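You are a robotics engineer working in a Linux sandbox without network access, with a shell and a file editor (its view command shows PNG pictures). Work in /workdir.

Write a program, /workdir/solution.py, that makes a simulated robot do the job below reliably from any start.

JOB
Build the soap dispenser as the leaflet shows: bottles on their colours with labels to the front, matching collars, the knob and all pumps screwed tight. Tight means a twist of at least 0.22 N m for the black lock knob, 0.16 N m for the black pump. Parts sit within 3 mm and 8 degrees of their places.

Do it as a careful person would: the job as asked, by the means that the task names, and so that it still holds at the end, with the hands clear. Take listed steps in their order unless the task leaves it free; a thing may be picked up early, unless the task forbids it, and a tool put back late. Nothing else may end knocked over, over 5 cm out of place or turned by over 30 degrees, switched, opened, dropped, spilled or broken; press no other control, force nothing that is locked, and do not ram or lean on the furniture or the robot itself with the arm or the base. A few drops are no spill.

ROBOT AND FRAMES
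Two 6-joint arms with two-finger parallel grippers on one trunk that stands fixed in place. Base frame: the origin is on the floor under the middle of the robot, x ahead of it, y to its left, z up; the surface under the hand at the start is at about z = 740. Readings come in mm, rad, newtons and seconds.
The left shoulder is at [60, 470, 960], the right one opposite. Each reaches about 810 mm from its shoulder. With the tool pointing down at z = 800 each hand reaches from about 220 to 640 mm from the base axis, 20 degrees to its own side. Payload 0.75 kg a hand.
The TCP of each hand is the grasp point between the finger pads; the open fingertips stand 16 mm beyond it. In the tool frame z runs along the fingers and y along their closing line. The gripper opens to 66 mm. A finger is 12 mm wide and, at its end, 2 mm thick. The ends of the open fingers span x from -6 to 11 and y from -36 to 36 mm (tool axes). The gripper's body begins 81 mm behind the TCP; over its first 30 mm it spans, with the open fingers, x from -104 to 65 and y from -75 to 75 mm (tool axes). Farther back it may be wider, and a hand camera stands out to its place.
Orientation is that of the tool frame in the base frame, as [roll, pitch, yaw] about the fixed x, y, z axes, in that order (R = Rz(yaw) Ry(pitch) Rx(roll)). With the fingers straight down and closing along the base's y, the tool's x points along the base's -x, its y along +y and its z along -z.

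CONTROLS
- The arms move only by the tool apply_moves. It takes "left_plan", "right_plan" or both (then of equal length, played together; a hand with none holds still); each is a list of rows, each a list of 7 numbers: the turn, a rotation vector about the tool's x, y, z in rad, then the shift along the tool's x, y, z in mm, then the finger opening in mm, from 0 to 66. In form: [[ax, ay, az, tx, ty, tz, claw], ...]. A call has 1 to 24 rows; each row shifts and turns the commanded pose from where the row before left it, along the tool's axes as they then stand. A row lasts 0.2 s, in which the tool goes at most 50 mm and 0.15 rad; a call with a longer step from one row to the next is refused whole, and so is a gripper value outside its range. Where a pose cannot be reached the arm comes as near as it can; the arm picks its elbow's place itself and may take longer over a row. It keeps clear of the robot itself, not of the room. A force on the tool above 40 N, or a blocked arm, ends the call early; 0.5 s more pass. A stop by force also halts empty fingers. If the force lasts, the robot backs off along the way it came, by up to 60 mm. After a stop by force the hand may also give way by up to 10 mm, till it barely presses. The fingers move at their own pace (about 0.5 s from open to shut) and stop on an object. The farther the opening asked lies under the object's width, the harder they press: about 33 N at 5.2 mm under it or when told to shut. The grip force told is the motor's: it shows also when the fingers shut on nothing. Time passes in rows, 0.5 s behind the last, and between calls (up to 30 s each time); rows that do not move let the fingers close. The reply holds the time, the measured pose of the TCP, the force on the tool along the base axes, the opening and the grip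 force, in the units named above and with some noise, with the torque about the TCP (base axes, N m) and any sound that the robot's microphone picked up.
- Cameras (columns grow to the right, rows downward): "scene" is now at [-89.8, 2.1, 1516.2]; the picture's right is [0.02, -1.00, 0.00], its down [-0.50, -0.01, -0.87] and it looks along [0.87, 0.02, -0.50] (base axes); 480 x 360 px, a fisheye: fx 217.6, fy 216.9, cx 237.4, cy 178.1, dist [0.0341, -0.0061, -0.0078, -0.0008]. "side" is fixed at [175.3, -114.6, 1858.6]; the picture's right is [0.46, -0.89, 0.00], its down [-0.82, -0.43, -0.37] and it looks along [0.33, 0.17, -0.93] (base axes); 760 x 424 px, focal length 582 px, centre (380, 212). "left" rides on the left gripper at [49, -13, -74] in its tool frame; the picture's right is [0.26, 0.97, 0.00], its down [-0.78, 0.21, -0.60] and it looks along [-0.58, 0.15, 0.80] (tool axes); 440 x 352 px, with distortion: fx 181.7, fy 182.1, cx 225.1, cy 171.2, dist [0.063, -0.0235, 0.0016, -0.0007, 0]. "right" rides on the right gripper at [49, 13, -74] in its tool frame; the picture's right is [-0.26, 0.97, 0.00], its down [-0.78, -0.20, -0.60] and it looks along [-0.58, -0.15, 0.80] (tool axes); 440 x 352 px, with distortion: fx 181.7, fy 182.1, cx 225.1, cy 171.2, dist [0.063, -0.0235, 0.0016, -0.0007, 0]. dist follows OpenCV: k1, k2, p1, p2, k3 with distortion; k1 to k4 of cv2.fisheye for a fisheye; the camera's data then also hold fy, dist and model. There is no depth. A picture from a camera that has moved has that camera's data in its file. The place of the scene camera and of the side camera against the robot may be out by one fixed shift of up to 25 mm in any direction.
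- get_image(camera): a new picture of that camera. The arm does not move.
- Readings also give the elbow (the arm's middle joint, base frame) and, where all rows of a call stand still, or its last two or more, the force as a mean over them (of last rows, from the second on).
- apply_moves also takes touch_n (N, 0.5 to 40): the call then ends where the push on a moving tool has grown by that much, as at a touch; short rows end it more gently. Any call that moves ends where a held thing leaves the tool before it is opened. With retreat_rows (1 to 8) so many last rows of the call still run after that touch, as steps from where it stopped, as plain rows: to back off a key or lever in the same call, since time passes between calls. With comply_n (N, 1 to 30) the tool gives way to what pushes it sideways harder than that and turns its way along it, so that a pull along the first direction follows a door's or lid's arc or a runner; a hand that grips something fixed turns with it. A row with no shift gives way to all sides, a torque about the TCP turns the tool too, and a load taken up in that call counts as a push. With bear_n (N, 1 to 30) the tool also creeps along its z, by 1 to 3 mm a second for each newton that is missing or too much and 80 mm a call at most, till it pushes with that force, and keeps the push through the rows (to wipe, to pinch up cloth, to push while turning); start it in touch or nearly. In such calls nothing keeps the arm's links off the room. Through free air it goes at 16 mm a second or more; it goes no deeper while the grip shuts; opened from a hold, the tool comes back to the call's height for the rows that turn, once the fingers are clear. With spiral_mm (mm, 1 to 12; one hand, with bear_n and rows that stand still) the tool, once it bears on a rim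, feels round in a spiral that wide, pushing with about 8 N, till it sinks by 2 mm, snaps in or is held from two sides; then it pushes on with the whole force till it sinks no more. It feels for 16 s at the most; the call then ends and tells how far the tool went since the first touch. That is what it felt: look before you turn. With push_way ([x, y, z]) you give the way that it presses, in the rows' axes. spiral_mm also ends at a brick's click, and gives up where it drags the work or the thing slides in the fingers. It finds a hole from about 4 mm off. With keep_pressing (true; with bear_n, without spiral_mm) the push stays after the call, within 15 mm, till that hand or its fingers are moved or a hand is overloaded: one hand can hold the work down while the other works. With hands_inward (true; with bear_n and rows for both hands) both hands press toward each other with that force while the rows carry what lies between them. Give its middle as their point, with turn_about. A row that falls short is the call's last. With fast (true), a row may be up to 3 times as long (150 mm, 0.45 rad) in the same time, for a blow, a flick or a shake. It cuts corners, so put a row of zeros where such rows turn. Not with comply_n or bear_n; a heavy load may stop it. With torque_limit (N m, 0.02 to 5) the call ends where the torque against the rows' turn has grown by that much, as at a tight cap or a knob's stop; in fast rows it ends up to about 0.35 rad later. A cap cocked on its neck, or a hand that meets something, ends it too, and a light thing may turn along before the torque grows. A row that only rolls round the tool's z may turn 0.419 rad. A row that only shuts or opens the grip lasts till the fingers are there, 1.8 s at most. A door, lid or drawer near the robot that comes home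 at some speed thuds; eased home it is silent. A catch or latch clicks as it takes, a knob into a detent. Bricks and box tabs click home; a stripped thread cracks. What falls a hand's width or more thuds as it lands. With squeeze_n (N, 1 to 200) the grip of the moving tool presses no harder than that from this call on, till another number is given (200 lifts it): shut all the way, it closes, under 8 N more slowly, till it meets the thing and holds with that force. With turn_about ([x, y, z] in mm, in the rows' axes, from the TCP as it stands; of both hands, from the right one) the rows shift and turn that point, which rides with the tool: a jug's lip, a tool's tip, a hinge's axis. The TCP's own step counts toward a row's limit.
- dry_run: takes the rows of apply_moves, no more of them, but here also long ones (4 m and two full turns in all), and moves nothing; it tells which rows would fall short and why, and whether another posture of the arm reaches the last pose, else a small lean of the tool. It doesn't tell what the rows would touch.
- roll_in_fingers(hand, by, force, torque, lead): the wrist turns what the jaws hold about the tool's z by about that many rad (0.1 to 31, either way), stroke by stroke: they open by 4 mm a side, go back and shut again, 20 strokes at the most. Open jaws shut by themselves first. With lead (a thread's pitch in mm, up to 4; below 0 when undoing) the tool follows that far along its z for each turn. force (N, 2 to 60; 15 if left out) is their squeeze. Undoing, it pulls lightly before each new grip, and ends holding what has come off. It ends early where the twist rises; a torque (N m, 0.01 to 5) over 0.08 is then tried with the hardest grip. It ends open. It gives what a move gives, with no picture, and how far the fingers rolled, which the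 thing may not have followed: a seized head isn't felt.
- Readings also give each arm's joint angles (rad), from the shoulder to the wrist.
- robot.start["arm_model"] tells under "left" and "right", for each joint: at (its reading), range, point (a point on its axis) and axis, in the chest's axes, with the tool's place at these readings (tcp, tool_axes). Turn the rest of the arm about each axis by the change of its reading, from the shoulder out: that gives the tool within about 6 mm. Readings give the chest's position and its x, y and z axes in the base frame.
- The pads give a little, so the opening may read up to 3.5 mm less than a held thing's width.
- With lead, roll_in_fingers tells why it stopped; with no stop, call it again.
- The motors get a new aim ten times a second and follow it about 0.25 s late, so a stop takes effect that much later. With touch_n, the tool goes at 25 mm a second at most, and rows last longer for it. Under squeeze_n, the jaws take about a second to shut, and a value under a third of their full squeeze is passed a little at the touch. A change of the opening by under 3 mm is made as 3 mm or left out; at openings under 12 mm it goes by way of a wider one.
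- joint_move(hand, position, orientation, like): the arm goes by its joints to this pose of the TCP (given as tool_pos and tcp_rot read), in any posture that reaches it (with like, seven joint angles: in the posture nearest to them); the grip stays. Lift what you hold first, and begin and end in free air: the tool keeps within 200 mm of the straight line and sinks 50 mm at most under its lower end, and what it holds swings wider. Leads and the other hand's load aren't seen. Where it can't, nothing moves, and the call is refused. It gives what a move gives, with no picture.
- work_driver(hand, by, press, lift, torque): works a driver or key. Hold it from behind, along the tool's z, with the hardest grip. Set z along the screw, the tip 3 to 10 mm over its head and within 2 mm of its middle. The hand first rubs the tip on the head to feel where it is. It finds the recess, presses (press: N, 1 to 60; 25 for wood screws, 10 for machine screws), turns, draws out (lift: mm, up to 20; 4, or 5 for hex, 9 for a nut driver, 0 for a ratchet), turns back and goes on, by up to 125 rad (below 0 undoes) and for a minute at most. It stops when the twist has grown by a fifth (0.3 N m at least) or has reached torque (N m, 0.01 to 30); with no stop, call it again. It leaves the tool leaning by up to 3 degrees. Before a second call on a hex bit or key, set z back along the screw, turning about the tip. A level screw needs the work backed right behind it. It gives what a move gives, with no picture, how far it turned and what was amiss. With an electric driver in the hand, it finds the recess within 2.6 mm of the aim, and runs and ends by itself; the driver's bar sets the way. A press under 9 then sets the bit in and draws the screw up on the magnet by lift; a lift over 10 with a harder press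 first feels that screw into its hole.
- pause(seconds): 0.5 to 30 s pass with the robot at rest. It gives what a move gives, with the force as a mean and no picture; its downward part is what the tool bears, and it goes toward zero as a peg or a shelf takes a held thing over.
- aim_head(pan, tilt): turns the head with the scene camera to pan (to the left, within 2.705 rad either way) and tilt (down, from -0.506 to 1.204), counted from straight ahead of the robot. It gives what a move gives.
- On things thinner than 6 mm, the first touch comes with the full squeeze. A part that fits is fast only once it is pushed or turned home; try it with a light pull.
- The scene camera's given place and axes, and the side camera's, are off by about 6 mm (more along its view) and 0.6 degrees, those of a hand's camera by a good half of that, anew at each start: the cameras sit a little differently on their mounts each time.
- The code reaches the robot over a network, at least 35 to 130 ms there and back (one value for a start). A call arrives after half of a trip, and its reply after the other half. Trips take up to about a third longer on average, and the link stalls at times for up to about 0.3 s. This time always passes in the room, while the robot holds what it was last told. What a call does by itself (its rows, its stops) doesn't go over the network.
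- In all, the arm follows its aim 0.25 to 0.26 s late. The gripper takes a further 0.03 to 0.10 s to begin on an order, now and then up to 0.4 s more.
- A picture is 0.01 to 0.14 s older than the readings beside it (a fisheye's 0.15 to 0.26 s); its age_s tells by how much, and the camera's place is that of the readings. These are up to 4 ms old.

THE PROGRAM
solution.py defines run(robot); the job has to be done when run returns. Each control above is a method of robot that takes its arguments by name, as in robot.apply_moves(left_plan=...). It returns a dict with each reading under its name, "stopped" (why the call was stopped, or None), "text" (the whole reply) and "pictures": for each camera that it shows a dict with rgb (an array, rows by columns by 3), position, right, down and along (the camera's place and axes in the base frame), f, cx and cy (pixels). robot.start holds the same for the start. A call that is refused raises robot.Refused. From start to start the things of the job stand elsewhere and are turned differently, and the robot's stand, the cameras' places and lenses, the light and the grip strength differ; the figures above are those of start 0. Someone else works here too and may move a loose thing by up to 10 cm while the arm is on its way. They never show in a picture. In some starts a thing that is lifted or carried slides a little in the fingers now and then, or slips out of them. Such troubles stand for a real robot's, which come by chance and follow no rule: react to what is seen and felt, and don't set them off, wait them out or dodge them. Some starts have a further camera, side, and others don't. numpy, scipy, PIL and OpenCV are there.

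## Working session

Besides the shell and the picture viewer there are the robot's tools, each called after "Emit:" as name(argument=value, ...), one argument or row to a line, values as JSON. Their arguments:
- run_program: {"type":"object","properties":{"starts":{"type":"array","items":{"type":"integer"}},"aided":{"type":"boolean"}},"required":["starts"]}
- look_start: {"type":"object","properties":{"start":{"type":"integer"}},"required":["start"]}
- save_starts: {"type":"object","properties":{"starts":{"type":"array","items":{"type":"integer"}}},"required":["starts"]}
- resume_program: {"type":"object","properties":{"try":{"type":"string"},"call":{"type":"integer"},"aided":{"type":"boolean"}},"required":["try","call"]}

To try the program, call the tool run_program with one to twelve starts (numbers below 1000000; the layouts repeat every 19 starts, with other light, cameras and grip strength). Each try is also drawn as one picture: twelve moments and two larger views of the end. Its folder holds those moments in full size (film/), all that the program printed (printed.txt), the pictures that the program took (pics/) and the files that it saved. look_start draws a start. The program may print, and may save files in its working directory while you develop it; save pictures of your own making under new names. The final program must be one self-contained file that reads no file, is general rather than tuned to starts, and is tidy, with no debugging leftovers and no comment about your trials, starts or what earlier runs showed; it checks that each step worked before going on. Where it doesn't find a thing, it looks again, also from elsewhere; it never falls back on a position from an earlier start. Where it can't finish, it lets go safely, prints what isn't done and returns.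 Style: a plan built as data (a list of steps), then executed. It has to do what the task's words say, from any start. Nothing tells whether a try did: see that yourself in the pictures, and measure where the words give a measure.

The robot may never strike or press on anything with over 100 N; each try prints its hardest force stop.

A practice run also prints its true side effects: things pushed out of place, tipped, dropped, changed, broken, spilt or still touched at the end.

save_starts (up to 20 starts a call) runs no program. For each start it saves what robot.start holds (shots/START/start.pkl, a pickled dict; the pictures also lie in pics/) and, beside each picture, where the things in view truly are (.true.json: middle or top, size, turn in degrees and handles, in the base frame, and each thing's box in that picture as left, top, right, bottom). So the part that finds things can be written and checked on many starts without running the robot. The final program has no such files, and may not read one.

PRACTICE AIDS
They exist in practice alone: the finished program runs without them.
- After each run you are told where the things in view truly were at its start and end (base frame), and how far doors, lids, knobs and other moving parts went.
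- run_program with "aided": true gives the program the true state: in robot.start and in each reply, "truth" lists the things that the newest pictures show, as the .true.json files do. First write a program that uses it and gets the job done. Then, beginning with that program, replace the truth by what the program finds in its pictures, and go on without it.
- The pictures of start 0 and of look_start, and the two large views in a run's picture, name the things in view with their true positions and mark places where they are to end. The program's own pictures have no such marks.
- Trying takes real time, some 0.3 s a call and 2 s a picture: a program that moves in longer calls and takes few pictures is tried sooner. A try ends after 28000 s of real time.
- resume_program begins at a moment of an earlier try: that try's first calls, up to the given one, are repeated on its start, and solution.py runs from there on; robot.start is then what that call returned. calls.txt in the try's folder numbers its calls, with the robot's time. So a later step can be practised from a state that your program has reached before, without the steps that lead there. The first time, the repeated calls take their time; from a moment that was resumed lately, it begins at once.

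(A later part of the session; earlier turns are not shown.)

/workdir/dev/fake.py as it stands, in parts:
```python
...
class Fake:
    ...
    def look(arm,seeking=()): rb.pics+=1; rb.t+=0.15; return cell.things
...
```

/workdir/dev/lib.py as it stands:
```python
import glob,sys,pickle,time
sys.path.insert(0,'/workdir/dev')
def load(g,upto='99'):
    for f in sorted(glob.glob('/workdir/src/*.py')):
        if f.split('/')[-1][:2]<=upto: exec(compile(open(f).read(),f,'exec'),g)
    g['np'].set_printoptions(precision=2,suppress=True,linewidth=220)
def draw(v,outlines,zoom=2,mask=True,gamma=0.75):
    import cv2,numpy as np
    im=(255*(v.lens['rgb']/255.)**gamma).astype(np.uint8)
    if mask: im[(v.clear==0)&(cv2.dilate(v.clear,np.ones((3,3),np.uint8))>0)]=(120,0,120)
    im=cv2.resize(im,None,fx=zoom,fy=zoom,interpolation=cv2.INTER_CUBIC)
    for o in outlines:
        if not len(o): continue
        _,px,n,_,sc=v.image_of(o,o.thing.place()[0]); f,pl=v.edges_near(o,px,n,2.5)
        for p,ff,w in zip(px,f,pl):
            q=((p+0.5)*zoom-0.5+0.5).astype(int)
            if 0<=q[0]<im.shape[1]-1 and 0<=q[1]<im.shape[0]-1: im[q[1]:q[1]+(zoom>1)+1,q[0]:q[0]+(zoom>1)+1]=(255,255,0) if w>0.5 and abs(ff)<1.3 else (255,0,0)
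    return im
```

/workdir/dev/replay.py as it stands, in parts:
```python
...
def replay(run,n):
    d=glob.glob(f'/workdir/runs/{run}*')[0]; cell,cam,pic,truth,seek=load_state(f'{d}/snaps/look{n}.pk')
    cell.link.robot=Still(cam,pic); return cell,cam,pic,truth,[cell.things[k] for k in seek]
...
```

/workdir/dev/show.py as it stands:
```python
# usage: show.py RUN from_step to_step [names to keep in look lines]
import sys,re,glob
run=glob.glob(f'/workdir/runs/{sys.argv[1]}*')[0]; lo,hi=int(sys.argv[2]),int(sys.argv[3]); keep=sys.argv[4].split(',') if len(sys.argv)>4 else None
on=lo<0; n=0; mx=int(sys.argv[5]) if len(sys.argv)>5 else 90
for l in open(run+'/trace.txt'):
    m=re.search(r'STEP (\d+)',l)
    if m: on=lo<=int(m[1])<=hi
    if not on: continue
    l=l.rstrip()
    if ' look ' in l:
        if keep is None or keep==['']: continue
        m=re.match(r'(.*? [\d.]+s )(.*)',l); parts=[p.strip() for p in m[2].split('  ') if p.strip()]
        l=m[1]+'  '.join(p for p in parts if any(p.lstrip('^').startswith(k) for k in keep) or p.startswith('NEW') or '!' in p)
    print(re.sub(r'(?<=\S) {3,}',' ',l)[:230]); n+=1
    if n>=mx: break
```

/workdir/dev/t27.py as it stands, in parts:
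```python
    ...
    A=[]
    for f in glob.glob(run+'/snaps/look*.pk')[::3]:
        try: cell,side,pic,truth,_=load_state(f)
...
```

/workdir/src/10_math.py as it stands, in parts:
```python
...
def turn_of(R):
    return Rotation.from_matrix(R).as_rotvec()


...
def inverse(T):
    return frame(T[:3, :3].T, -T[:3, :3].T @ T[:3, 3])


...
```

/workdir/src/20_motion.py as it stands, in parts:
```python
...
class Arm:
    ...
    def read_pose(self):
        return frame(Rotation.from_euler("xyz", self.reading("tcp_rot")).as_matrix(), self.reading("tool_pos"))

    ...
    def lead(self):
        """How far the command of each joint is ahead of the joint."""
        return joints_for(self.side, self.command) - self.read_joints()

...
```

```bash
cd /workdir; python3 dev/show.py 034_start112 13 13 pump 75 | cut -c1-200; for r in runs/03[1-4]_start*; do echo $r $(( ${r##*start} % 19 )) $(grep -c TROUBLE $r/trace.txt) $(grep " strokes " $r/trace.txt | awk '{print $6"/"$8}' | uniq | tr '\n' ' '); done
```

```text
#1318 t1580 STEP 13 set a pump into the blue bottle
#1318 t1580  plan pump right h2 cost 7.4 lean -1.90 via [ 380. -200.]
#1320 t1588 look r take 0.2s pump 0.75/140 (-3,-2,1|-0 t91:90)
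#1322 t1591 look r take 0.5s pump 0.59/126 (-3,-2,1|-0 t91:90)
#1328 t1600 settle [6] False off 14.4 9mrad z 17.0 q3 1.26
#1329 t1601 grip [1] 0 -> 0.0 F(-1,0,2) grip 25.8
#1329 t1601  TROUBLE the fingers missed the pump
#1331 t1603 grip [1] 24.0 -> 24.1 F(-7,1,1) grip 0.0
#1332 t1604  plan pump right h1 cost 7.5 lean -1.30
#1334 t1612  SPOUT turned 15.0
#1334 t1612 look r take 0.5s pump 0.88/135 (-3,-2,-1|0 t90:90)
#1334 t1612  TROUBLE the pump is not as it was seen
#1336 t1614 grip [1] 48 -> 48.1 F(-2,1,0) grip 0.1
#1337 t1616  plan pump right h2 cost 7.0 lean -1.57 via [ 380. -200.]
#1339 t1622 look r take 0.3s pump 0.65/113 (-3,-2,-1|0 t89:90)
#1341 t1625 look r take 0.2s pump 0.65/115 (-3,-2,-0|0 t89:90)
#1347 t1633 settle [6] False off 12.1 24mrad z 15.4 q3 1.66
#1348 t1634 grip [1] 0 -> 0.0 F(5,-1,-3) grip 25.9
#1348 t1634  TROUBLE the fingers missed the pump
#1350 t1636 grip [1] 24.0 -> 24.1 F(4,-2,-2) grip 0.0
#1351 t1638  plan pump right h1 cost 5.7 lean -1.30
#1353 t1644 look r take 0.2s pump 0.86/132 (-3,-3,0|0 t90:90)
#1355 t1647 look r take 0.2s pump 0.81/142 (-3,-3,1|-0 t90:90)
#1361 t1655 settle [6] False off 10.8 30mrad z 10.0 q3 2.01
#1362 t1656 grip [1] 0 -> 29.6 F(3,-0,2) grip 33.4
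#1364 t1659 look r take 0.2s ^pump 0.89/130 (-4,-3,0|-0 t92:91)
#1364 t1659  plan pump right h1 cost 0.4 lean -1.27
#1367 t1667 look r put 0.3s ^pump 0.84/115 (1,-1,1|-2 t2:3)  pump 0.97/18 (3,1,-1|1)
#1368 t1669 settle [1] True off 1.9 20mrad z 6.4 q3 1.56
#1369 t1669 look r put>aim 0.3s ^pump 0.88/124 (1,-1,1|-2)
#1370 t1671 settle [1] True off 3.1 30mrad z 10.5 q3 1.54
#1371 t1671 look r put>aim 0.3s ^pump 0.89/122 (1,-0,0|-1)
#1372 t1672 settle [1] True off 3.7 24mrad z 10.2 q3 1.52
#1373 t1672 look r put>aim 0.3s ^pump 0.88/124 (1,-0,0|-1)
#1379 t1678 settle [6] False off 4.2 27mrad z 8.8 q3 1.53
#1380 t1679 dip True (2.7,2.7,4.6) asked 2.5 Fz 0.4
#1381 t1680 dip False (5.3,5.2,-0.4) asked -8.0 Fz 3.8
#1382 t1682 dip True (8.2,10.5,17.3) asked 4.6 Fz -3.7
#1383 t1684 dip False (0.3,5.5,-0.8) asked -8.4 Fz 6.2
#1384 t1685 dip True (2.6,9.3,9.1) asked 4.2 Fz -3.5
#1385 t1687 dip False (5.5,-3.6,-8.6) asked -8.8 Fz 2.2
#1385 t1687 lower [6] True (5.5,-3.6,-8.6) F(-0,-0,2) w 29.3
#1388 t1691 settle [3] True off 4.6 25mrad z 8.9 q3 1.54
#1389 t1691 look r put>aim 0.3s ^pump 0.94/111 (1,-1,-1|-1)  pump 1.00/25 (2,-0,-1|-1)  pump 1.00/33 (2,0,-1|1)
#1392 t1694 settle [3] True off 4.1 29mrad z 11.6 q3 1.55
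#1393 t1694 look r put>aim 0.3s ^pump 0.92/110 (0,-1,-0|-1 t2:1)  pump 1.00/24 (2,-0,-1|-1)  pump 1.00/25 (2,-0,-1|1)
#1399 t1700 settle [6] False off 4.9 29mrad z 12.5 q3 1.55
#1400 t1702 dip True (3.6,2.3,5.7) asked 2.5 Fz 2.0
#1401 t1702 dip True (6.6,2.4,5.5) asked 2.5 Fz 3.5
#1402 t1704 dip False (11.8,1.4,2.9) asked -8.0 Fz 8.1
#1403 t1705 dip True (14.9,2.5,10.3) asked 7.9 Fz -4.3
#1404 t1707 dip False (4.3,1.7,1.8) asked -5.1 Fz 3.3
#1405 t1708 dip True (7.3,2.3,8.2) asked 6.8 Fz -5.2
#1406 t1710 dip False (3.8,1.0,0.7) asked -6.2 Fz 4.0
#1407 t1711 dip True (6.6,2.6,7.7) asked 5.7 Fz -6.0
#1408 t1712 dip False (7.3,1.1,1.6) asked -7.3 Fz 7.5
#1409 t1714 dip True (9.6,1.5,6.1) asked 5.7 Fz -5.7
#1410 t1715 dip False (2.2,0.9,0.3) asked -7.3 Fz 3.9
#1411 t1716 dip True (5.9,3.1,11.9) asked 5.3 Fz -5.5
#1412 t1718 dip False (10.2,0.9,2.8) asked -7.7 Fz 8.4
#1413 t1719 dip True (11.9,1.7,5.1) asked 5.3 Fz -5.0
#1414 t1721 dip False (5.1,0.0,-0.6) asked -7.7 Fz 6.6
#1415 t1722 dip True (9.0,1.2,7.2) asked 4.4 Fz -6.4
#1416 t1724 dip False (0.4,-1.4,-2.8) asked -8.6 Fz 2.5
#1416 t1724 lower [17] True (0.4,-1.4,-2.8) F(-2,-4,2) w 28.1
#1417 t1725 settle [1] True off 4.0 20mrad z 10.9 q3 1.55
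#1418 t1725 look r put>aim 0.3s pump 1.00/19 (2,-1,-1|-2)  pump 0.99/61 (2,-0,-1|-0)  ^pump 0.75/97 (1,-1,-1|1 t11:12)
#1419 t1728 settle [1] True off 1.9 22mrad z 11.1 q3 1.55
#1420 t1728 look r put>aim 0.3s ^pump 0.65/97 (2,-2,0|1 t0:5)  pump 1.00/19 (2,-1,-1|-2)  pump 0.93/66 (2,-0,-1|-0)
#1426 t1733 settle [6] False off 2.9 24mrad z 10.7 q3 1.55
#1427 t1734 dip True (2.0,1.4,7.6) asked 2.5 Fz 4.8
#1428 t1736 dip True (2.2,1.3,5.5) asked 2.5 Fz 6.1
#1429 t1737 dip False (2.3,1.0,0.5) asked -8.0 Fz 10.7
#1430 t1738 dip True (4.0,1.0,1.5) asked 5.5 Fz -8.8
#1431 t1740 dip False (4.1,0.7,0.9) asked -7.5 Fz 7.6
runs/031_start76 0 15 0.3/2.5 0.15/2.8 0.6/2.5 0.6/2.4
runs/031_start79 3 1 0.0/5.6 0.6/2.4 0.0/5.6
runs/031_start80 4 10
runs/031_start84 8 3 0.0/5.6 0.0/5.7 0.0/5.6
runs/031_start85 9 1 0.0/5.7 0.0/5.6 0.0/5.7
runs/031_start90 14 9
runs/031_start93 17 0 0.6/1.0 0.45/2.3 0.75/2.0 0.3/2.9
runs/031_start94 18 4 0.6/2.2 0.6/2.3 0.75/2.1 0.9/1.7 0.6/2.4
runs/032_start76 0 9
runs/032_start90 14 1 0.45/1.0 0.21/5.6 0.21/5.5 0.00/5.6
runs/032_start93 17 5 0.55/0.7 0.21/5.6 0.45/1.2 0.07/5.2
runs/032_start94 18 11 0.28/2.4 0.36/1.6
runs/033_start76 0
runs/033_start85 9
runs/034_start103 8 10 0.00/5.6
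runs/034_start109 14 10 0.36/1.2
runs/034_start110 15 1 0.00/5.6 0.28/2.4 0.07/5.6 0.00/5.6
runs/034_start112 17 12 0.55/0.7 0.21/5.6 0.45/1.2
runs/034_start113 18 3 0.21/5.0 0.21/5.6 0.28/2.4 0.00/5.7
runs/034_start95 0 1 0.14/5.6 0.36/1.6 0.21/5.7
runs/034_start96 1 1 0.00/5.7 0.14/5.6 0.00/5.6
runs/034_start99 4 9grep: runs/033_start76/trace.txt: No such file or directory
grep: runs/033_start76/trace.txt: No such file or directory
grep: runs/033_start85/trace.txt: No such file or directory
grep: runs/033_start85/trace.txt: No such file or directory
```

```bash
cd /workdir/dev; cat leads.py; python3 leads.py 034_start112 1321 1329 | cut -c1-220; python3 leads.py 034_start112 1355 1361 | cut -c1-220;  python3 leads.py 034_start112 1373 1381 | cut -c1-220
```

```text
# usage: leads.py RUN lo hi : joints and leads per call (command rebuilt from rows)
import sys,glob,pickle
from lib import load
load(globals(),'20')
run=glob.glob(f'/workdir/runs/{sys.argv[1]}*')[0]
cmd={}; last={}
def rp(r,s): return frame(Rotation.from_euler('xyz',r[s+'_tcp_rot']).as_matrix(),r[s+'_tool_pos'])
import os
start=None
for n,c,w,a,r in pickle.load(open(run+'/calls.pk','rb')):
    if c=='apply_moves':
        s='left' if 'left_plan' in a else 'right'
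        if s not in cmd: cmd[s]=rp(last['r'],s)
        if r['stopped'] or 'out of reach' in r['text']: cmd[s]=rp(r,s)
        else:
            for row in a[s+'_plan']: cmd[s]=cmd[s]@nudge(np.array(row[:6]))
        q=joints_for(s,rp(r,s)); ld=joints_for(s,cmd[s])-q
        if int(sys.argv[2])<=n<=int(sys.argv[3]):
            print(n,w.split('>')[-1],len(a[s+'_plan']),'z %.1f'%r[s+'_tool_pos'][2],'dq',np.round(1e3*(q-last.get(s,q))).astype(int),'lead',np.round(1e3*ld).astype(int),'F',np.round(r[s+'_wrist_force']).astype(int))
        last[s]=q
    if 'left_tool_pos' in r: last['r']=r
1321 take 7 z 783.6 dq [  33    9  153   18 -206  -23] lead [ -5 -41 110  -9 -59  15] F [ 1 -1  2]
1323 settle 4 z 777.9 dq [  4   0  19  -3 -34   4] lead [ -8 -66 103  -8 -50  19] F [ 9 -1 -2]
1324 settle 4 z 777.0 dq [-1  1  2  0 -1  0] lead [-11 -67 101  -5 -49  16] F [10  0 -5]
1325 settle 4 z 777.9 dq [ 0 -1 -1  0  2  0] lead [-13 -66 102  -2 -51  15] F [ 9 -1 -4]
1326 settle 4 z 779.4 dq [-4 -2 -1  6  0 -1] lead [-11 -64 103  -6 -51  15] F [10 -1 -2]
1327 settle 4 z 776.7 dq [ 2  1  8 -8 -7 -1] lead [ -7 -34  95 -10 -45  16] F [1 0 1]
1328 settle 4 z 776.9 dq [  0   8 -15   6  11   6] lead [ -8 -40 109  -4 -56   9] F [ 1 -1  1]
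1329 grip 1 z 775.4 dq [ 1  1  5 -1 -1  1] lead [ -9 -41 105  -3 -54   9] F [-1  0  2]
1356 settle 4 z 776.2 dq [ 20  36  -1 -58 -35  61] lead [  6 -17  66 -38 -40  55] F [ 1 -1  3]
1357 settle 3 z 775.0 dq [  0   0   6   9  -4 -16] lead [  7 -16  60 -47 -35  70] F [2 0 1]
1358 settle 3 z 777.3 dq [  1   0 -10  -4   3   2] lead [  7 -16  62 -44 -38  68] F [1 0 3]
1359 settle 3 z 777.3 dq [  0   2  -5 -12   2  18] lead [  4 -16  66 -32 -40  50] F [1 0 2]
1360 settle 3 z 776.8 dq [  1  -1   3   4  -1 -10] lead [  7 -25  63 -36 -39  59] F [ 2 -1  0]
1361 settle 3 z 777.6 dq [ 0  0 -3 -9  2 12] lead [  3 -25  67 -27 -42  47] F [3 0 0]
1374 settle 1 z 986.5 dq [ 2  0 -1  1  2  3] lead [ 11  10 -26  35  34  -8] F [ 2  3 -1]
1375 settle 1 z 986.5 dq [ 1  0 -1  1  1  3] lead [ 11  10 -25  35  33  -8] F [ 3  3 -1]
1376 settle 1 z 985.5 dq [ 0  0  4 -3 -1  5] lead [  8  10 -29  38  35 -15] F [ 2  5 -1]
1377 settle 1 z 985.5 dq [0 0 0 0 0 0] lead [  8  10 -27  35  34 -14] F [ 2  5 -1]
1378 settle 1 z 985.5 dq [0 0 0 0 0 0] lead [  8  10 -27  35  34 -14] F [2 5 0]
1379 settle 1 z 985.5 dq [0 0 0 0 0 0] lead [  8  10 -26  35  34 -14] F [2 5 0]
1380 dip 2 z 980.8 dq [  0  14   0 -24  -5   7] lead [  7  22 -27  38  18 -21] F [-1 -2  0]
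1381 dip 4 z 975.1 dq [  0  15   4 -34 -10  11] lead [  7  30 -30  48  24 -25] F [-2 -4  4]
```

```bash
cd /workdir/dev; cat > /tmp/ld.py <<'E'
import sys; sys.path.insert(0,'/workdir/dev')
from replay import *
import re
d=glob.glob(f'/workdir/runs/{sys.argv[1]}*')[0]
ns=sorted(int(re.findall(r'look(\d+)',f)[0]) for f in glob.glob(d+'/snaps/look*.pk'))
for n in [n for n in ns if int(sys.argv[2])<=n<=int(sys.argv[3])][::int(sys.argv[4]) if len(sys.argv)>4 else 1]:
    cell,cam,*_=replay(sys.argv[1],n)
    if cam=='scene': continue
    a=cell.arms[cam]; e=inverse(a.read_pose())@a.command
    print(n,cam[0],'lead',(1e3*a.lead()).round().astype(int),'tool',e[:3,3].round().astype(int),(1e3*turn_of(e[:3,:3])).round().astype(int),'slide',(1e3*a.slide).round().astype(int).tolist())
E
python3 /tmp/ld.py 034_start112 1090 1380 2; grep -n ">>" ../runs/034_start112/trace.txt | cut -c1-170 | tail -22
```

```text
1092 r lead [  7  -6 -21   5  11  -9] tool [-8  5 -8] [ -9 -12   1] slide [[4, -40, -38, -3, 5, -5], [9, -4, -6, 9, 13, 4]]
1098 r lead [  3  -1 -33   7  14  -3] tool [ -8  -4 -10] [  7 -20  -1] slide [[3, -37, -37, 0, 6, -4], [7, -1, -5, 8, 14, 2]]
1118 r lead [  6 -23 -25   1  10   3] tool [-12   6 -20] [-12 -36   0] slide [[2, -35, -45, -5, 5, 3], [8, 2, -13, 7, 17, 12]]
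1138 r lead [  5 -25 -20   0   5   1] tool [-12  -6 -20] [ 24 -33  -1] slide [[2, -39, -37, -3, 3, 9], [8, -5, -5, 3, 8, 15]]
1155 r lead [  1 -37 -12   7  -1   1] tool [-12  -7 -25] [ 23 -45   5] slide [[1, -37, -39, -5, -1, 1], [8, -4, -12, 7, 11, 11]]
1177 r lead [  4  -6 -23  -3   2  11] tool [ -9   0 -10] [  7 -27   8] slide [[4, -44, -23, -3, 2, 5], [6, -6, -2, 5, 6, 11]]
1201 r lead [  5 -25 -17   2   2   2] tool [-11  -6 -19] [ 22 -33   1] slide [[1, -39, -35, -7, 1, -3], [6, 4, -6, 3, 7, 7]]
1237 r lead [-3 -5 -6  2 11  3] tool [-1 -1 -4] [0 1 7] slide [[-12, -18, -24, 0, 10, 3], [0, 30, 6, 12, 18, 13]]
1253 r lead [  3  11 -12   2  10  -3] tool [2 2 3] [-1 10 -5] slide [[-9, -25, -12, -1, 4, -3], [3, 11, 5, 2, 10, 3]]
1270 r lead [ -1 -10  -5   1   3  -7] tool [-3 -3 -7] [ 7 -9 -4] slide [[-10, -26, -10, -1, -4, -5], [2, 6, 9, 4, 5, 2]]
1288 r lead [ -1 -19  -3  -2   7   4] tool [ -4  -3 -11] [  7 -13   5] slide [[-1, -19, -15, -6, 7, -4], [4, 14, -3, -2, 9, 5]]
1306 r lead [  0 -11  -4  -1   4   3] tool [-3 -3 -7] [ 8 -8  2] slide [[-2, -25, -12, 0, -2, -2], [1, 10, 7, 10, 6, 6]]
1320 r lead [ -6 -51 122  -6 -63   9] tool [14 -9  9] [ 7  3 32] slide [[-6, -59, -2, -14, -18, 8], [-1, -25, 24, -2, -6, 18]]
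1334 r lead [  4 -26  66  -6 -41  24] tool [17 -8 -2] [29  3 26] slide [[4, -50, 4, -15, -20, 12], [6, -26, 30, -6, -8, 16]]
1341 r lead [ -2 -30  83   5 -52   5] tool [16 -8  2] [21 -4 33] slide [[-13, -54, 15, -7, -22, 5], [-1, -30, 37, 5, -10, 15]]
1355 r lead [  4 -19  53 -32 -37  49] tool [13 -7 -2] [28  1 21] slide [[-6, -47, 18, -18, -18, 8], [4, -19, 33, -6, -9, 18]]
1367 r lead [  5  20 -16  35  20 -16] tool [-9  1  2] [-26 -20  -1] slide [[-6, -25, -16, 6, 6, -16], [6, 20, 16, 18, 18, -6]]
1371 r lead [ 10  26 -42  48  30 -26] tool [-5 -3  0] [-31 -18  11] slide [[-2, -22, -36, 6, 6, -16], [10, 26, -4, 18, 18, -13]]
707:#1055 t1261    >> tighten>on stopped in row 11 (left hand): the torque grew by the amount asked; the commanded pose is now the measured one
813:#1207 t1448    >> tighten>on stopped in row 5 (right hand): the torque grew by the amount asked; the commanded pose is now the measured one
832:#1232 t1476    >> tighten>on stopped in row 3 (right hand): the held thing left the tool; the commanded pose is now the measured one
889:#1311 t1574    >> tighten>on stopped in row 5 (right hand): the torque grew by the amount asked; the commanded pose is now the measured one
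991:#1450 t1768    >> put>dip stopped in row 3 (right hand): the held thing left the tool; the commanded pose is now the measured one
```

```bash
cd /workdir/dev; python3 - <<'E'
import pickle,numpy as np
L=pickle.load(open('/workdir/runs/034_start112/calls.pk','rb'))
for n,c,w,a,r in L:
    if 1309<=n<=1320 or 1205<=n<=1209:
        print(n,c,w.split('>')[-1],len(a.get('right_plan',[])),r.get('right_tool_pos'),r.get('right_tcp_rot'),r.get('right_joint angles'),r.get('right_wrist_force'))
        if n in(1311,): print(r['text'])
E
grep -n "^#13[01]" ../runs/034_start112/trace.txt | cut -c1-150 | tail -18
```

```text
1205 apply_moves settle 1 [515.5, 3.2, 909.7] [-2.807, 0.319, -1.592] [0.819, 0.881, 0.0, 0.744, -0.054, 1.063, -0.661] [1.2, 1.1, 1.4]
1206 apply_moves grip 1 [515.7, -0.4, 905.4] [-2.819, 0.304, -1.597] [0.815, 0.888, 0.0, 0.74, -0.054, 1.079, -0.665] [-12.0, -12.2, 1.4]
1207 apply_moves on 5 [509.8, 2.4, 903.0] [3.129, 0.429, -2.494] [0.829, 0.888, 0.0, 0.744, -0.07, 1.086, 0.197] [1.2, 1.6, 0.0]
1208 apply_moves on 1 [510.1, 1.9, 903.4] [3.124, 0.428, -2.484] [0.826, 0.888, 0.0, 0.742, -0.058, 1.087, 0.178] [-5.0, -3.5, -17.7]
1209 apply_moves on 1 [510.4, 1.5, 903.7] [3.117, 0.426, -2.501] [0.824, 0.888, 0.0, 0.742, -0.058, 1.089, 0.194] [-9.4, -9.2, -15.1]
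1309 apply_moves settle 1 [513.2, 4.4, 908.5] [-2.81, 0.324, -1.597] [0.822, 0.876, 0.0, 0.757, -0.052, 1.051, -0.654] [0.0, -0.4, 1.5]
1310 apply_moves grip 1 [513.9, 4.8, 906.2] [-2.813, 0.329, -1.604] [0.82, 0.88, 0.0, 0.759, -0.049, 1.044, -0.648] [3.6, 3.9, 6.6]
1311 apply_moves on 5 [513.7, 3.6, 903.4] [3.074, 0.452, -2.579] [0.82, 0.878, 0.0, 0.768, -0.054, 1.04, 0.26] [5.1, 5.1, 6.5]
t: 1573.5
left_tool_pos: [233.7, 575.5, 1056.0]
left_tcp_rot: [-3.126, 0.004, 2.549]
left_wrist_force: [-0.3, 0.4, 0.4]
left_moment: [-0.01, -0.02, 0.0]
left_grip_width: 66.1
left_finger_force: 0.1
left_joint angles: [-0.555, -0.51, 0.0, 2.065, 0.009, 1.599, -1.148]
left_elbow: [-19.9, 420.1, 1251.0]
right_tool_pos: [513.7, 3.6, 903.4]
right_tcp_rot: [3.074, 0.452, -2.579]
right_wrist_force: [5.1, 5.1, 6.5]
right_moment: [-0.14, 0.15, -0.32]
right_grip_width: 21.2
right_finger_force: 32.7
right_joint angles: [0.82, 0.878, 0.0, 0.768, -0.054, 1.04, 0.26]
right_elbow: [242.9, -273.0, 1105.8]
right joints allow a turn about the tool's z of: [2.793, -3.142]
chest position: [-0.3, -0.2, 960.1]
chest axes: [[1.0, 0.0, 0.0002], [0.0, 1.0, 0.0001], [-0.0002, -0.0001, 1.0]]
head pan, tilt: [-0.002, 0.949]
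stopped in row 5 (right hand): the torque grew by the amount asked; the commanded pose is now the measured one
1312 apply_moves on 1 [513.4, 3.4, 903.5] [3.07, 0.449, -2.573] [0.819, 0.88, 0.0, 0.768, -0.042, 1.044, 0.244] [-8.1, -9.3, -8.6]
1313 apply_moves on 1 [513.7, 3.5, 903.4] [3.07, 0.449, -2.573] [0.819, 0.881, 0.0, 0.763, -0.042, 1.047, 0.244] [-1.7, -2.0, -2.2]
1314 apply_moves on 1 [513.6, 3.6, 903.5] [3.07, 0.449, -2.576] [0.819, 0.881, 0.0, 0.763, -0.044, 1.047, 0.25] [4.6, 4.7, -7.6]
1315 apply_moves let_go 1 [513.7, 3.6, 903.3] [3.069, 0.45, -2.574] [0.819, 0.878, 0.0, 0.77, -0.042, 1.04, 0.246] [8.3, 10.2, 0.4]
1316 apply_moves grip 1 [513.8, 4.1, 903.9] [3.074, 0.455, -2.548] [0.817, 0.878, 0.0, 0.77, -0.035, 1.037, 0.216] [9.1, 10.5, -0.6]
1317 apply_moves let_go 5 [499.6, -14.1, 951.1] [3.08, 0.459, -2.518] [0.812, 0.731, 0.0, 0.887, -0.026, 1.063, 0.182] [10.4, 10.5, -0.2]
1318 get_image tighten 0 None None None None
1319 apply_moves travel 18 [558.2, -484.5, 832.0] [2.897, -0.269, 2.925] [-0.134, 0.824, 0.0, 1.091, 0.267, 1.478, 0.056] [0.4, -0.6, 1.7]
1320 get_image take 0 None None None None
86:#131 t226   look r take 0.2s  grbo 0.94/42 (1,-2,1|-1)  stan 0.87/36 (-1,-1,-0|-0)  plat 0.79/237 (1,-2,-1|0)  orco 0.98/21 (1,-2,1|-0)  grco 1.00/
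882:#1300 t1560     grip [1] 0 -> 21.2 F(2,3,3) grip 33.1
883:#1301 t1562     on [1] True 0.77 made 0.74 twist 0.07 lead 31 w 21.5 slant 0.23 F(5,3,0) M(-0.57,-0.10,0.06)
884:#1303 t1564     grip [1] 66.0 -> 65.5 F(5,6,1) grip 0.1
885:#1305 t1567     on [1] True -1.17 made -1.18 twist -0.03 lead 3 w 65.5 slant -0.23 F(5,7,0) M(-0.11,0.02,0.00)
886:#1306 t1567   look r tighten 0.3s  orbo 0.70/56 (3,-1,-1|0)  grbo 0.67/82 (3,-1,1|-1)  stan 0.69/35 (2,-2,0|-0)  plat 0.77/87 (2,-1,0|-1)  orco 0.
887:#1309 t1570     settle [3] True off 1.1 6mrad z -0.3 q3 0.76
888:#1310 t1572     grip [1] 0 -> 21.8 F(4,4,7) grip 33.5
889:#1311 t1574    >> tighten>on stopped in row 5 (right hand): the torque grew by the amount asked; the commanded pose is now the measured one
890:#1311 t1574     on [1] False 1.20 made 0.91 twist -0.32 lead 0 w 21.2 slant 0.13 F(5,5,6) M(-0.14,0.15,-0.32)
891:#1312 t1574     on [1] True 0.03 made 0.89 twist -0.13 lead 46 w 20.9 slant 0.14 F(-8,-9,-9) M(-0.32,-0.46,-0.13)
892:#1313 t1575     on [1] True 0.03 made 0.89 twist 0.33 lead 77 w 20.9 slant 0.14 F(-2,-2,-2) M(-0.12,0.08,0.33)
893:#1314 t1576     on [1] True 0.03 made 0.90 twist 0.49 lead 102 w 20.9 slant 0.14 F(5,5,-8) M(-0.13,-0.33,0.49)
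894:#1316 t1578     grip [1] 66.0 -> 66.1 F(9,10,-1) grip 0.0
895:#1318 t1580   look r tighten 0.3s  orbo 0.81/88 (4,-2,-1|-0)  grbo 0.52/92 (3,-2,-0|-0)  blbo 0.90/60 (3,-1,1|-0)  stan 0.48/45 (2,-1,0|0)  plat 0
896:#1318 t1580  turned [np.float64(17.54), np.float64(11.23), np.float64(38.33)]
897:#1318 t1580 STEP 13 set a pump into the blue bottle
898:#1318 t1580  plan pump right h2 cost 7.4 lean -1.90 via [ 380. -200.]
```

```bash
cd /workdir; python3 dev/show.py 034_start103 -1 -1 pump,rack 0 | head -1; sed -n '/STEP -1/,/STEP 0/p' runs/034_start103/trace.txt | grep -v " look " | cut -c1-160 | head -30; python3 dev/show.py 034_start103 13 13 pump 60 | cut -c1-200
```

```text
#8 t21 look r survey 13.0s NEW pump rack 0.96/121 (-6,-7,-0|1)  pump 0.87/30 (-0,5,1|-82)
#25 t96 STEP -1
#25 t96  plan pump NONE
#33 t115  plan pump NONE
#33 t115  plan pump right h1 cost 1.0 lean 1.00 
#33 t115  plan pump right h1 cost 1.0 lean 1.00 
#40 t128     settle [2] True off 0.7 5mrad z -1.5 q3 1.63
#41 t128     grip [1] 0 -> 31.5 F(1,1,0) grip 21.0
#43 t132  plan pump right h1 cost 0.1 lean 0.99 
#51 t149     grip [1] 48 -> 48.1 F(5,-0,-0) grip 0.0
#53 t150     put [10] off (0.3,0.4,-1.9) turn (1.3,-1.8,0.4)
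#53 t150  plan pump right h1 cost 1.1 lean 1.00 
#53 t150 STEP 0 stand the blue bottle on its colour
#558 t821 STEP 13 set a pump into the blue bottle
#558 t821  plan pump right h1 cost 1.2 lean 1.00
#561 t832 look r take 0.2s pump 0.87/118 (1,0,1|-0 t91:90)
#563 t835 look r take 0.2s pump 0.73/128 (1,0,1|-0 t91:90)
#569 t843 settle [6] False off 9.1 24mrad z 19.4 q3 1.17
#570 t844 grip [1] 0 -> 0.0 F(6,-0,1) grip 15.9
#570 t844  TROUBLE the fingers missed the pump
#572 t846 grip [1] 24.0 -> 23.9 F(-11,1,2) grip 0.2
#573 t847  plan pump right h1 cost 1.3 lean -1.00
#576 t854 look r take 0.4s pump 0.82/115 (1,-1,-1|0 t90:90)
#576 t854  TROUBLE the pump is not as it was seen
#578 t856 grip [1] 48 -> 48.1 F(-8,1,-1) grip 0.1
#579 t858  plan pump right h1 cost 1.9 lean -1.30
#581 t859 look r take 0.2s pump 0.71/132 (1,-1,-1|0 t90:90)
#583 t862 look r take 0.5s pump 0.44/130 (1,-1,-1|0 t90:90)
#589 t869 settle [6] False off 9.7 12mrad z 12.3 q3 1.15
#590 t870 grip [1] 0 -> 0.0 F(5,0,-1) grip 15.8
#590 t870  TROUBLE the fingers missed the pump
#592 t872 grip [1] 24.0 -> 23.9 F(-8,-0,-1) grip 0.2
#593 t874  plan pump right h1 cost 2.0 lean 1.30
#596 t880 look r take 0.4s pump 0.94/102 (0,-1,2|-0 t91:90)
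#596 t880  TROUBLE the pump is not as it was seen
#598 t882 grip [1] 48 -> 48.1 F(-8,0,-2) grip 0.1
#599 t884  plan pump right h1 cost 2.6 lean -1.00
#601 t890 look r take 0.2s pump 0.83/121 (1,-2,-1|-0 t90:90)
#603 t892 look r take 0.2s pump 0.72/119 (1,-2,-2|0 t90:90)
#609 t901 settle [6] False off 9.8 26mrad z 25.7 q3 0.82
#610 t902 grip [1] 0 -> 0.0 F(4,-0,0) grip 14.8
#610 t902  TROUBLE the fingers missed the pump
#612 t904 grip [1] 24.0 -> 23.9 F(-7,0,2) grip 0.0
#613 t906  plan pump right h1 cost 2.8 lean 1.00
#616 t913 look r take 0.4s pump 0.90/115 (1,-0,0|-0 t91:90)
#618 t916 look r take 0.2s pump 0.72/130 (1,-1,0|-0 t90:90)
#624 t924 settle [6] False off 10.2 29mrad z 19.1 q3 0.77
#625 t926 grip [1] 0 -> 0.0 F(12,-0,-2) grip 15.8
#625 t926  TROUBLE the fingers missed the pump
#627 t928 grip [1] 24.0 -> 23.9 F(-15,0,1) grip 0.1
#628 t929  plan pump right h1 cost 3.2 lean -1.30
#631 t944 look r take 0.3s pump 0.75/132 (1,-3,-1|0 t89:90)
#633 t946 look r take 0.2s pump 0.61/134 (1,-3,-1|0 t90:90)
#639 t955 settle [6] False off 11.2 13mrad z 25.6 q3 0.82
#640 t956 grip [1] 0 -> 0.0 F(0,0,1) grip 16.2
#640 t956  TROUBLE the fingers missed the pump
#642 t958 grip [1] 24.0 -> 23.9 F(-3,-0,2) grip 0.0
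#643 t960  plan pump right h1 cost 3.4 lean 1.30
#646 t974 look r take 0.4s pump 0.86/117 (1,-1,2|-0 t91:90)
#648 t977 look r take 0.2s pump 0.73/120 (1,-1,-0|-0 t91:90)
#654 t986 settle [6] False off 11.4 16mrad z 25.3 q3 0.84
#655 t987 grip [1] 0 -> 0.0 F(-0,0,0) grip 16.9
#655 t987  TROUBLE the fingers missed the pump
#657 t989 grip [1] 24.0 -> 23.9 F(-2,0,2) grip 0.1
#658 t990  plan pump right h1 cost 4.4 lean -1.00
#661 t1004 look r take 0.3s pump 0.75/118 (2,-2,-2|0 t90:90)
#663 t1006 look r take 0.2s pump 0.64/113 (2,-2,-2|0 t90:90)
#669 t1015 settle [6] False off 11.1 34mrad z 29.4 q3 0.85
#670 t1016 grip [1] 0 -> 0.0 F(2,1,2) grip 16.3
#670 t1016  TROUBLE the fingers missed the pump
#672 t1018 grip [1] 24.0 -> 23.9 F(-5,1,1) grip 0.1
#673 t1020  plan pump right h1 cost 4.3 lean 0.85
#676 t1035 look r take 0.4s pump 0.94/126 (0,-3,-1|0 t89:90)
```

```bash
cd /workdir; python3 dev/show.py 034_start109 4 5 knob 52 | cut -c1-200 | tail -42; python3 dev/show.py 032_start90 5 5 knob 16 | cut -c1-200;  python3 dev/show.py 034_start112 5 5 knob 16 | cut -c1-200
```

```text
#219 t360 look r put>aim 0.2s ^knob 1.00/31 (4,4,-0|0)
#220 t362 settle [1] True off 0.0 4mrad z 6.8 q3 0.90
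#221 t362 dip True (0.9,0.1,0.2) asked 2.5 Fz 2.5
#222 t364 dip False (-0.6,0.2,-6.2) asked -8.0 Fz 3.8
#222 t364 lower [2] True (-0.6,0.2,-6.2) F(-6,-6,4) w 27.0
#223 t364 look r put 0.2s ^knob 0.82/31 (4,4,-0|-0)
#225 t366 grip [1] 52 -> 51.8 F(2,2,-0) grip 0.1
#227 t367 look r put>confirm 0.2s knob 0.88/48 (5,4,-1|0)
#227 t367 put [12] off (0.2,-0.2,-0.3) turn (0.1,0.0,-0.0)
#227 t367 STEP 5 screw the lock knob tight
#227 t367  strokes right lean 0.36 span 1.2
#229 t370 look r tighten 0.2s knob 0.91/50 (5,4,-0|-0)
#232 t374 settle [3] True off 0.6 3mrad z 0.6 q3 0.54
#233 t375 grip [1] 0 -> 27.4 F(3,3,-1) grip 25.8
#234 t377 on [1] True 1.20 made 1.19 twist 0.05 lead 11 w 27.4 slant 0.26 F(6,4,1) M(0.07,-0.09,0.01)
#236 t379 >> tighten>let_go>grip heard: thud
#236 t379 grip [1] 46.0 -> 46.2 F(10,9,0) grip 0.0
#238 t381 on [1] True -1.19 made -1.19 twist 0.10 lead -4 w 46.2 slant -0.14 F(11,10,0) M(-0.04,0.12,0.01)
#239 t381 look r tighten 0.2s knob 0.10/43 (-30,15,116|-0 t0:90)
#242 t384 settle [3] True off 0.6 6mrad z 2.8 q3 0.53
#243 t385 grip [1] 0 -> 0.0 F(3,4,2) grip 14.6
#243 t385  TROUBLE the fingers missed the knob
#245 t387 grip [1] 24.0 -> 24.1 F(3,2,1) grip 0.1
#246 t388  strokes right lean 0.36 span 1.2
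#248 t390 look r tighten 0.2s knob 0.00/50 (-30,15,116|0 t0:90)
#252 t395 settle [4] True off 0.7 4mrad z -2.6 q3 0.56
#253 t396 grip [1] 0 -> 0.0 F(-1,-1,-3) grip 16.4
#253 t396  TROUBLE the fingers missed the knob
#255 t398 grip [1] 24.0 -> 24.1 F(14,13,-1) grip 0.0
#256 t400  strokes right lean 0.36 span 1.2
#258 t402 look r tighten 0.2s knob 0.01/50 (-30,15,116|-0 t0:90)
#261 t405 settle [3] True off 0.8 3mrad z -2.4 q3 0.52
#262 t406 grip [1] 0 -> 0.0 F(14,13,-0) grip 18.8
#262 t406  TROUBLE the fingers missed the knob
#264 t408 grip [1] 24.0 -> 24.1 F(10,10,-0) grip 0.0
#265 t410  strokes right lean 0.36 span 1.2
#267 t412 look r tighten 0.2s knob 0.00/50 (-30,15,116|-0 t0:90)
#271 t416 settle [4] True off 0.5 10mrad z 1.9 q3 0.52
#272 t417 grip [1] 0 -> 0.0 F(-2,-2,-2) grip 20.5
#272 t417  TROUBLE the fingers missed the knob
#274 t419 grip [1] 24.0 -> 24.1 F(8,8,-1) grip 0.0
#275 t421  strokes right lean 0.36 span 1.2
#247 t389 STEP 5 screw the lock knob tight
#247 t389  strokes right lean 0.45 span 1.0
#249 t392 look r tighten 0.7s knob 0.86/48 (9,2,-0|0)
#251 t395 settle [2] True off 0.8 7mrad z -1.9 q3 0.79
#252 t396 grip [1] 0 -> 28.1 F(-2,-3,-0) grip 32.7
#253 t398 on [1] True 0.95 made 0.91 twist 0.06 lead 40 w 28.4 slant 0.23 F(-0,1,5) M(-0.64,0.01,0.06)
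#255 t400 grip [1] 46.0 -> 46.2 F(-6,-5,-1) grip 0.0
#257 t402 on [1] True -0.91 made -0.91 twist 0.02 lead -7 w 46.2 slant -0.14 F(4,4,-0) M(0.03,0.03,0.02)
#258 t402 look r tighten 0.2s knob 0.86/50 (9,2,-1|-0)
#259 t403 settle [1] True off 0.7 3mrad z 1.6 q3 0.78
#260 t404 grip [1] 0 -> 27.5 F(5,4,6) grip 32.7
#261 t406 on [1] True 0.95 made 0.91 twist 0.05 lead 43 w 28.1 slant 0.23 F(5,4,5) M(-0.70,-0.08,0.04)
#263 t408 grip [1] 46.0 -> 46.2 F(7,5,1) grip 0.0
#265 t410 on [1] True -0.91 made -0.91 twist -0.03 lead -2 w 46.2 slant -0.15 F(-5,-4,-2) M(0.08,-0.07,-0.02)
#266 t410 look r tighten 0.7s knob 0.88/49 (9,2,-1|0)
#267 t412 settle [1] True off 0.8 7mrad z 2.4 q3 0.83
#176 t278 STEP 5 screw the lock knob tight
#176 t278  strokes right lean 0.55 span 0.7
#178 t281 look r tighten 0.3s knob 0.89/47 (1,-3,-0|-0)
#180 t284 settle [2] True off 0.2 3mrad z -0.9 q3 0.67
#181 t285 grip [1] 0 -> 26.7 F(7,6,5) grip 32.9
#182 t287 on [1] True 0.65 made 0.61 twist 0.03 lead 48 w 28.1 slant 0.23 F(-5,-4,1) M(-0.64,-0.25,0.04)
#184 t289 grip [1] 46.0 -> 46.1 F(1,0,1) grip 0.0
#186 t291 on [1] True -0.61 made -0.61 twist 0.01 lead -2 w 46.1 slant -0.07 F(-3,-3,-1) M(-0.02,0.05,0.01)
#187 t291 look r tighten 0.2s knob 0.91/49 (1,-3,-0|0)
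#189 t294 settle [2] True off 0.9 8mrad z 2.4 q3 0.67
#190 t295 grip [1] 0 -> 26.4 F(-8,-7,1) grip 32.8
#191 t297 on [1] True 0.65 made 0.60 twist 0.05 lead 50 w 27.3 slant 0.22 F(-5,-5,5) M(-0.61,-0.21,0.05)
#193 t299 grip [1] 46.0 -> 46.4 F(-4,-5,-0) grip 0.1
#195 t301 on [1] True -0.60 made -0.60 twist 0.05 lead -4 w 46.4 slant -0.08 F(-1,-0,-1) M(-0.02,-0.07,0.05)
#196 t301 look r tighten 0.2s knob 0.91/49 (2,-3,-0|-0)
#199 t304 settle [3] True off 0.9 8mrad z -2.9 q3 0.69
```

```bash
cd /workdir; python3 dev/show.py 034_start99 3 3 plat 36 | cut -c1-220; for r in runs/0[23]*_start*; do s=${r##*start}; [ $((s%19)) = 4 ] && echo $r $(grep -A12 "STEP 3" $r/trace.txt | grep " plan " | head -3| cut -d' ' -f4-); done
```

```text
#131 t270 STEP 3 lay the lock plate over the necks
#131 t270  plan plate right h0 cost 10.0 lean 0.00
#135 t281 look r take 0.2s plat 0.84/178 (5,1,-0|-1)
#137 t283 look r take 0.2s plat 0.82/143 (5,0,-0|-1)
#138 t284 settle [1] True off 0.8 7mrad z -1.6 q3 1.42
#139 t286 grip [1] 0 -> 29.6 F(1,-1,4) grip 29.0
#142 t289 look r take 0.2s ^plat 0.82/108 (4,-1,-1|-0)
#142 t289  plan plate NONE
#146 t295 grip [1] 52 -> 52.2 F(-0,-2,-0) grip 0.0
#149 t300 look r seek 0.3s NEW plat rack 1.00/49 (5,-2,0|-0)  plat 0.62/200 (8,3,-14|-0)
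#151 t304 look r seek 1.0s plat 0.52/222 (7,2,-14|-0)
#151 t304  plan plate NONE
#153 t309 look r take>inspect 0.3s plat 0.63/217 (7,2,-14|-0)
#155 t311 look r take>inspect 0.9s plat 0.55/224 (7,2,-14|-0)
#157 t316 look r take>inspect 0.7s plat 0.36/264 (6,2,-14|-0)
#157 t316  TROUBLE no hand can get at the plate
#159 t319 grip [1] 66.0 -> 66.0 F(-3,-3,-1) grip 0.1
#160 t320  plan plate NONE
#162 t323 look r take>inspect 0.3s plat 0.63/218 (7,2,-14|-0)
#164 t326 look r take>inspect 0.9s plat 0.56/221 (6,2,-14|-0)
#166 t331 look r take>inspect 0.7s plat 0.39/263 (6,2,-14|-0)
#166 t331  TROUBLE no hand can get at the plate
#168 t333 grip [1] 66.0 -> 66.0 F(-5,-8,-2) grip 0.0
#169 t335  plan plate NONE
#171 t338 look r take>inspect 0.3s plat 0.64/219 (6,2,-14|-0)
#173 t340 look r take>inspect 0.8s plat 0.57/222 (6,2,-14|-0)
#175 t345 look r take>inspect 0.7s plat 0.38/264 (6,2,-14|-0)
#175 t345  TROUBLE no hand can get at the plate
#177 t348 grip [1] 66.0 -> 66.0 F(1,2,0) grip 0.1
#178 t349  plan plate NONE
#180 t352 look r take>inspect 0.3s plat 0.64/218 (6,2,-14|-0)
#182 t355 look r take>inspect 0.3s plat 0.57/222 (6,2,-14|-0)
#184 t359 look r take>inspect 0.8s plat 0.40/263 (6,2,-14|-0)
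#184 t359  TROUBLE no hand can get at the plate
#186 t362 grip [1] 66.0 -> 66.0 F(-4,-7,-2) grip 0.0
#187 t363  plan plate NONE
runs/020_start4
runs/021_start4
runs/022_start4
runs/023_start4
runs/024_start4
runs/025_start4
runs/028_start4 plan plate left cost 12.1 lean 0.20 via [209. -6.] plan plate left cost 11.9 lean 0.25 via [209. -6.] plan plate right cost 5.2 lean 0.10
runs/031_start80 plan plate NONE
runs/034_start99 plan plate right h0 cost 10.0 lean 0.00 plan plate NONE plan plate NONEgrep: runs/020_start4/trace.txt: No such file or directory
grep: runs/021_start4/trace.txt: No such file or directory
grep: runs/022_start4/trace.txt: No such file or directory
grep: runs/023_start4/trace.txt: No such file or directory
grep: runs/024_start4/trace.txt: No such file or directory
```

```bash
cd /workdir; ls runs/034_start99/ runs/034_start99/film | head -40; sed -n 60,178p src/10_math.py
```

```text
runs/034_start99/:
calls.pk
calls.txt
film
film.png
pics
printed.txt
snaps
solution.py
trace.txt

runs/034_start99/film:
00_0s.png
01_21s.png
02_74s.png
03_100s.png
04_136s.png
05_170s.png
06_205s.png
07_243s.png
08_291s.png
09_326s.png
10_387s.png
11_437s.png

def unit(v):
    v = np.asarray(v, float)
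    return v / (norm(v)[..., None] + 1e-12)


def frame(R=None, p=(0, 0, 0)):
    T = np.eye(4)
    if R is not None:
        T[:3, :3] = R
    T[:3, 3] = p
    return T


def inverse(T):
    return frame(T[:3, :3].T, -T[:3, :3].T @ T[:3, 3])


def apply(T, points):
    return np.asarray(points, float) @ T[:3, :3].T + T[:3, 3]


def apply_each(poses, points):
    return points @ np.swapaxes(poses[..., :3, :3], -1, -2) + poses[..., None, :3, 3]


def shifted(T, by):
    T = T.copy()
    T[..., :3, 3] += by
    return T


def lifted(T, by):
    return shifted(T, UP * by)


def backed(T, by):
    """A tool pose drawn back along the fingers."""
    return shifted(T, -by * T[..., :3, 2])


def spun(T, centre, angle):
    """A pose turned about the upright axis through centre."""
    return frame(rz(angle), centre - rz(angle) @ centre) @ T


def apart(A, B):
    """The distance and the angle between two poses."""
    return norm(A[:3, 3] - B[:3, 3]), norm(turn_of(A[:3, :3].T @ B[:3, :3]))


def nudge(v):
    """The frame of a small turn v[:3] and shift v[3:]."""
    return frame(turned(v[:3]), v[3:])


def between(A, B, share):
    R = A[:3, :3] @ turned(share * turn_of(A[:3, :3].T @ B[:3, :3]))
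    return frame(R, A[:3, 3] + share * (B[:3, 3] - A[:3, 3]))


def heading(T):
    return np.arctan2(T[1, 0], T[0, 0])


def upright(T):
    return T[2, 2] > 0.8


def pointing(yaw, lean=0.0):
    """Tool axes: the fingers point down, leaning toward the direction yaw, where the camera looks."""
    return rz(yaw) @ ry(np.pi - lean)


def shoulder(side):
    return np.array([60.0, -470.0 * SIDE[side], 960.0])


def arm_frames(side, q):
    """The elbow, the tool's frame, and the axis of each joint with a point on it."""
    s, base = SIDE[side], shoulder(side)
    R1 = rz(s * q[0])
    R2 = R1 @ ry(q[1])
    elbow = base + R2 @ UPPER_ARM
    R3 = R2 @ ry(q[2])
    wrist = elbow + FOREARM * R3[:, 2]
    R4 = R3 @ rz(s * q[3])
    R6 = R4 @ ry(q[4]) @ rz(s * q[5])
    axes = np.array([s * UP, R1[:, 1], R1[:, 1], s * R3[:, 2], R4[:, 1], s * R6[:, 2]])
    return frame(R6, wrist + HAND * R6[:, 2]), axes, np.array([base, base, elbow, wrist, wrist, wrist])


def forward(side, q):
    return arm_frames(side, q)[0]


def joints_for(side, T):
    """Joint angles of tool poses, elbow up; a pose too far off gives a straight elbow."""
    s = SIDE[side]
    w = T[..., :3, 3] - HAND * T[..., :3, 2] - shoulder(side)
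    bearing, radius = np.arctan2(w[..., 1], w[..., 0]), norm(w[..., :2])
    upper, crank = norm(UPPER_ARM), np.arctan2(UPPER_ARM[0], UPPER_ARM[2])
    bend = np.arccos(np.clip((norm(w) ** 2 - upper ** 2 - FOREARM ** 2) / (2 * upper * FOREARM), -1, 1))
    lift = np.arctan2(radius, w[..., 2]) - np.arctan2(FOREARM * np.sin(bend), upper + FOREARM * np.cos(bend))
    out = np.stack([np.cos(bearing), np.sin(bearing), 0 * bearing], -1)
    cos, sin = np.cos(lift + bend)[..., None], np.sin(lift + bend)[..., None]
    M = np.stack([cos * out - sin * UP, out @ rz(-np.pi / 2), sin * out + cos * UP], -2) @ T[..., :3, :3]
    return np.stack([s * bearing, lift - crank, bend + crank, s * np.arctan2(M[..., 1, 2], M[..., 0, 2]),
                     np.arccos(np.clip(M[..., 2, 2], -1, 1)), s * np.arctan2(M[..., 2, 1], -M[..., 2, 0])], -1)


def within_reach(side, T):
    """Tool poses, drawn toward the shoulder as far as is needed to keep the elbow bent."""
    w = T[..., :3, 3] - HAND * T[..., :3, 2] - shoulder(side)
    return shifted(T, -unit(w) * np.maximum(norm(w) - 598, 0)[..., None])


def within_limits(q):
    return bool(np.all(q > JOINT_LOW) and np.all(q < JOINT_HIGH))
```

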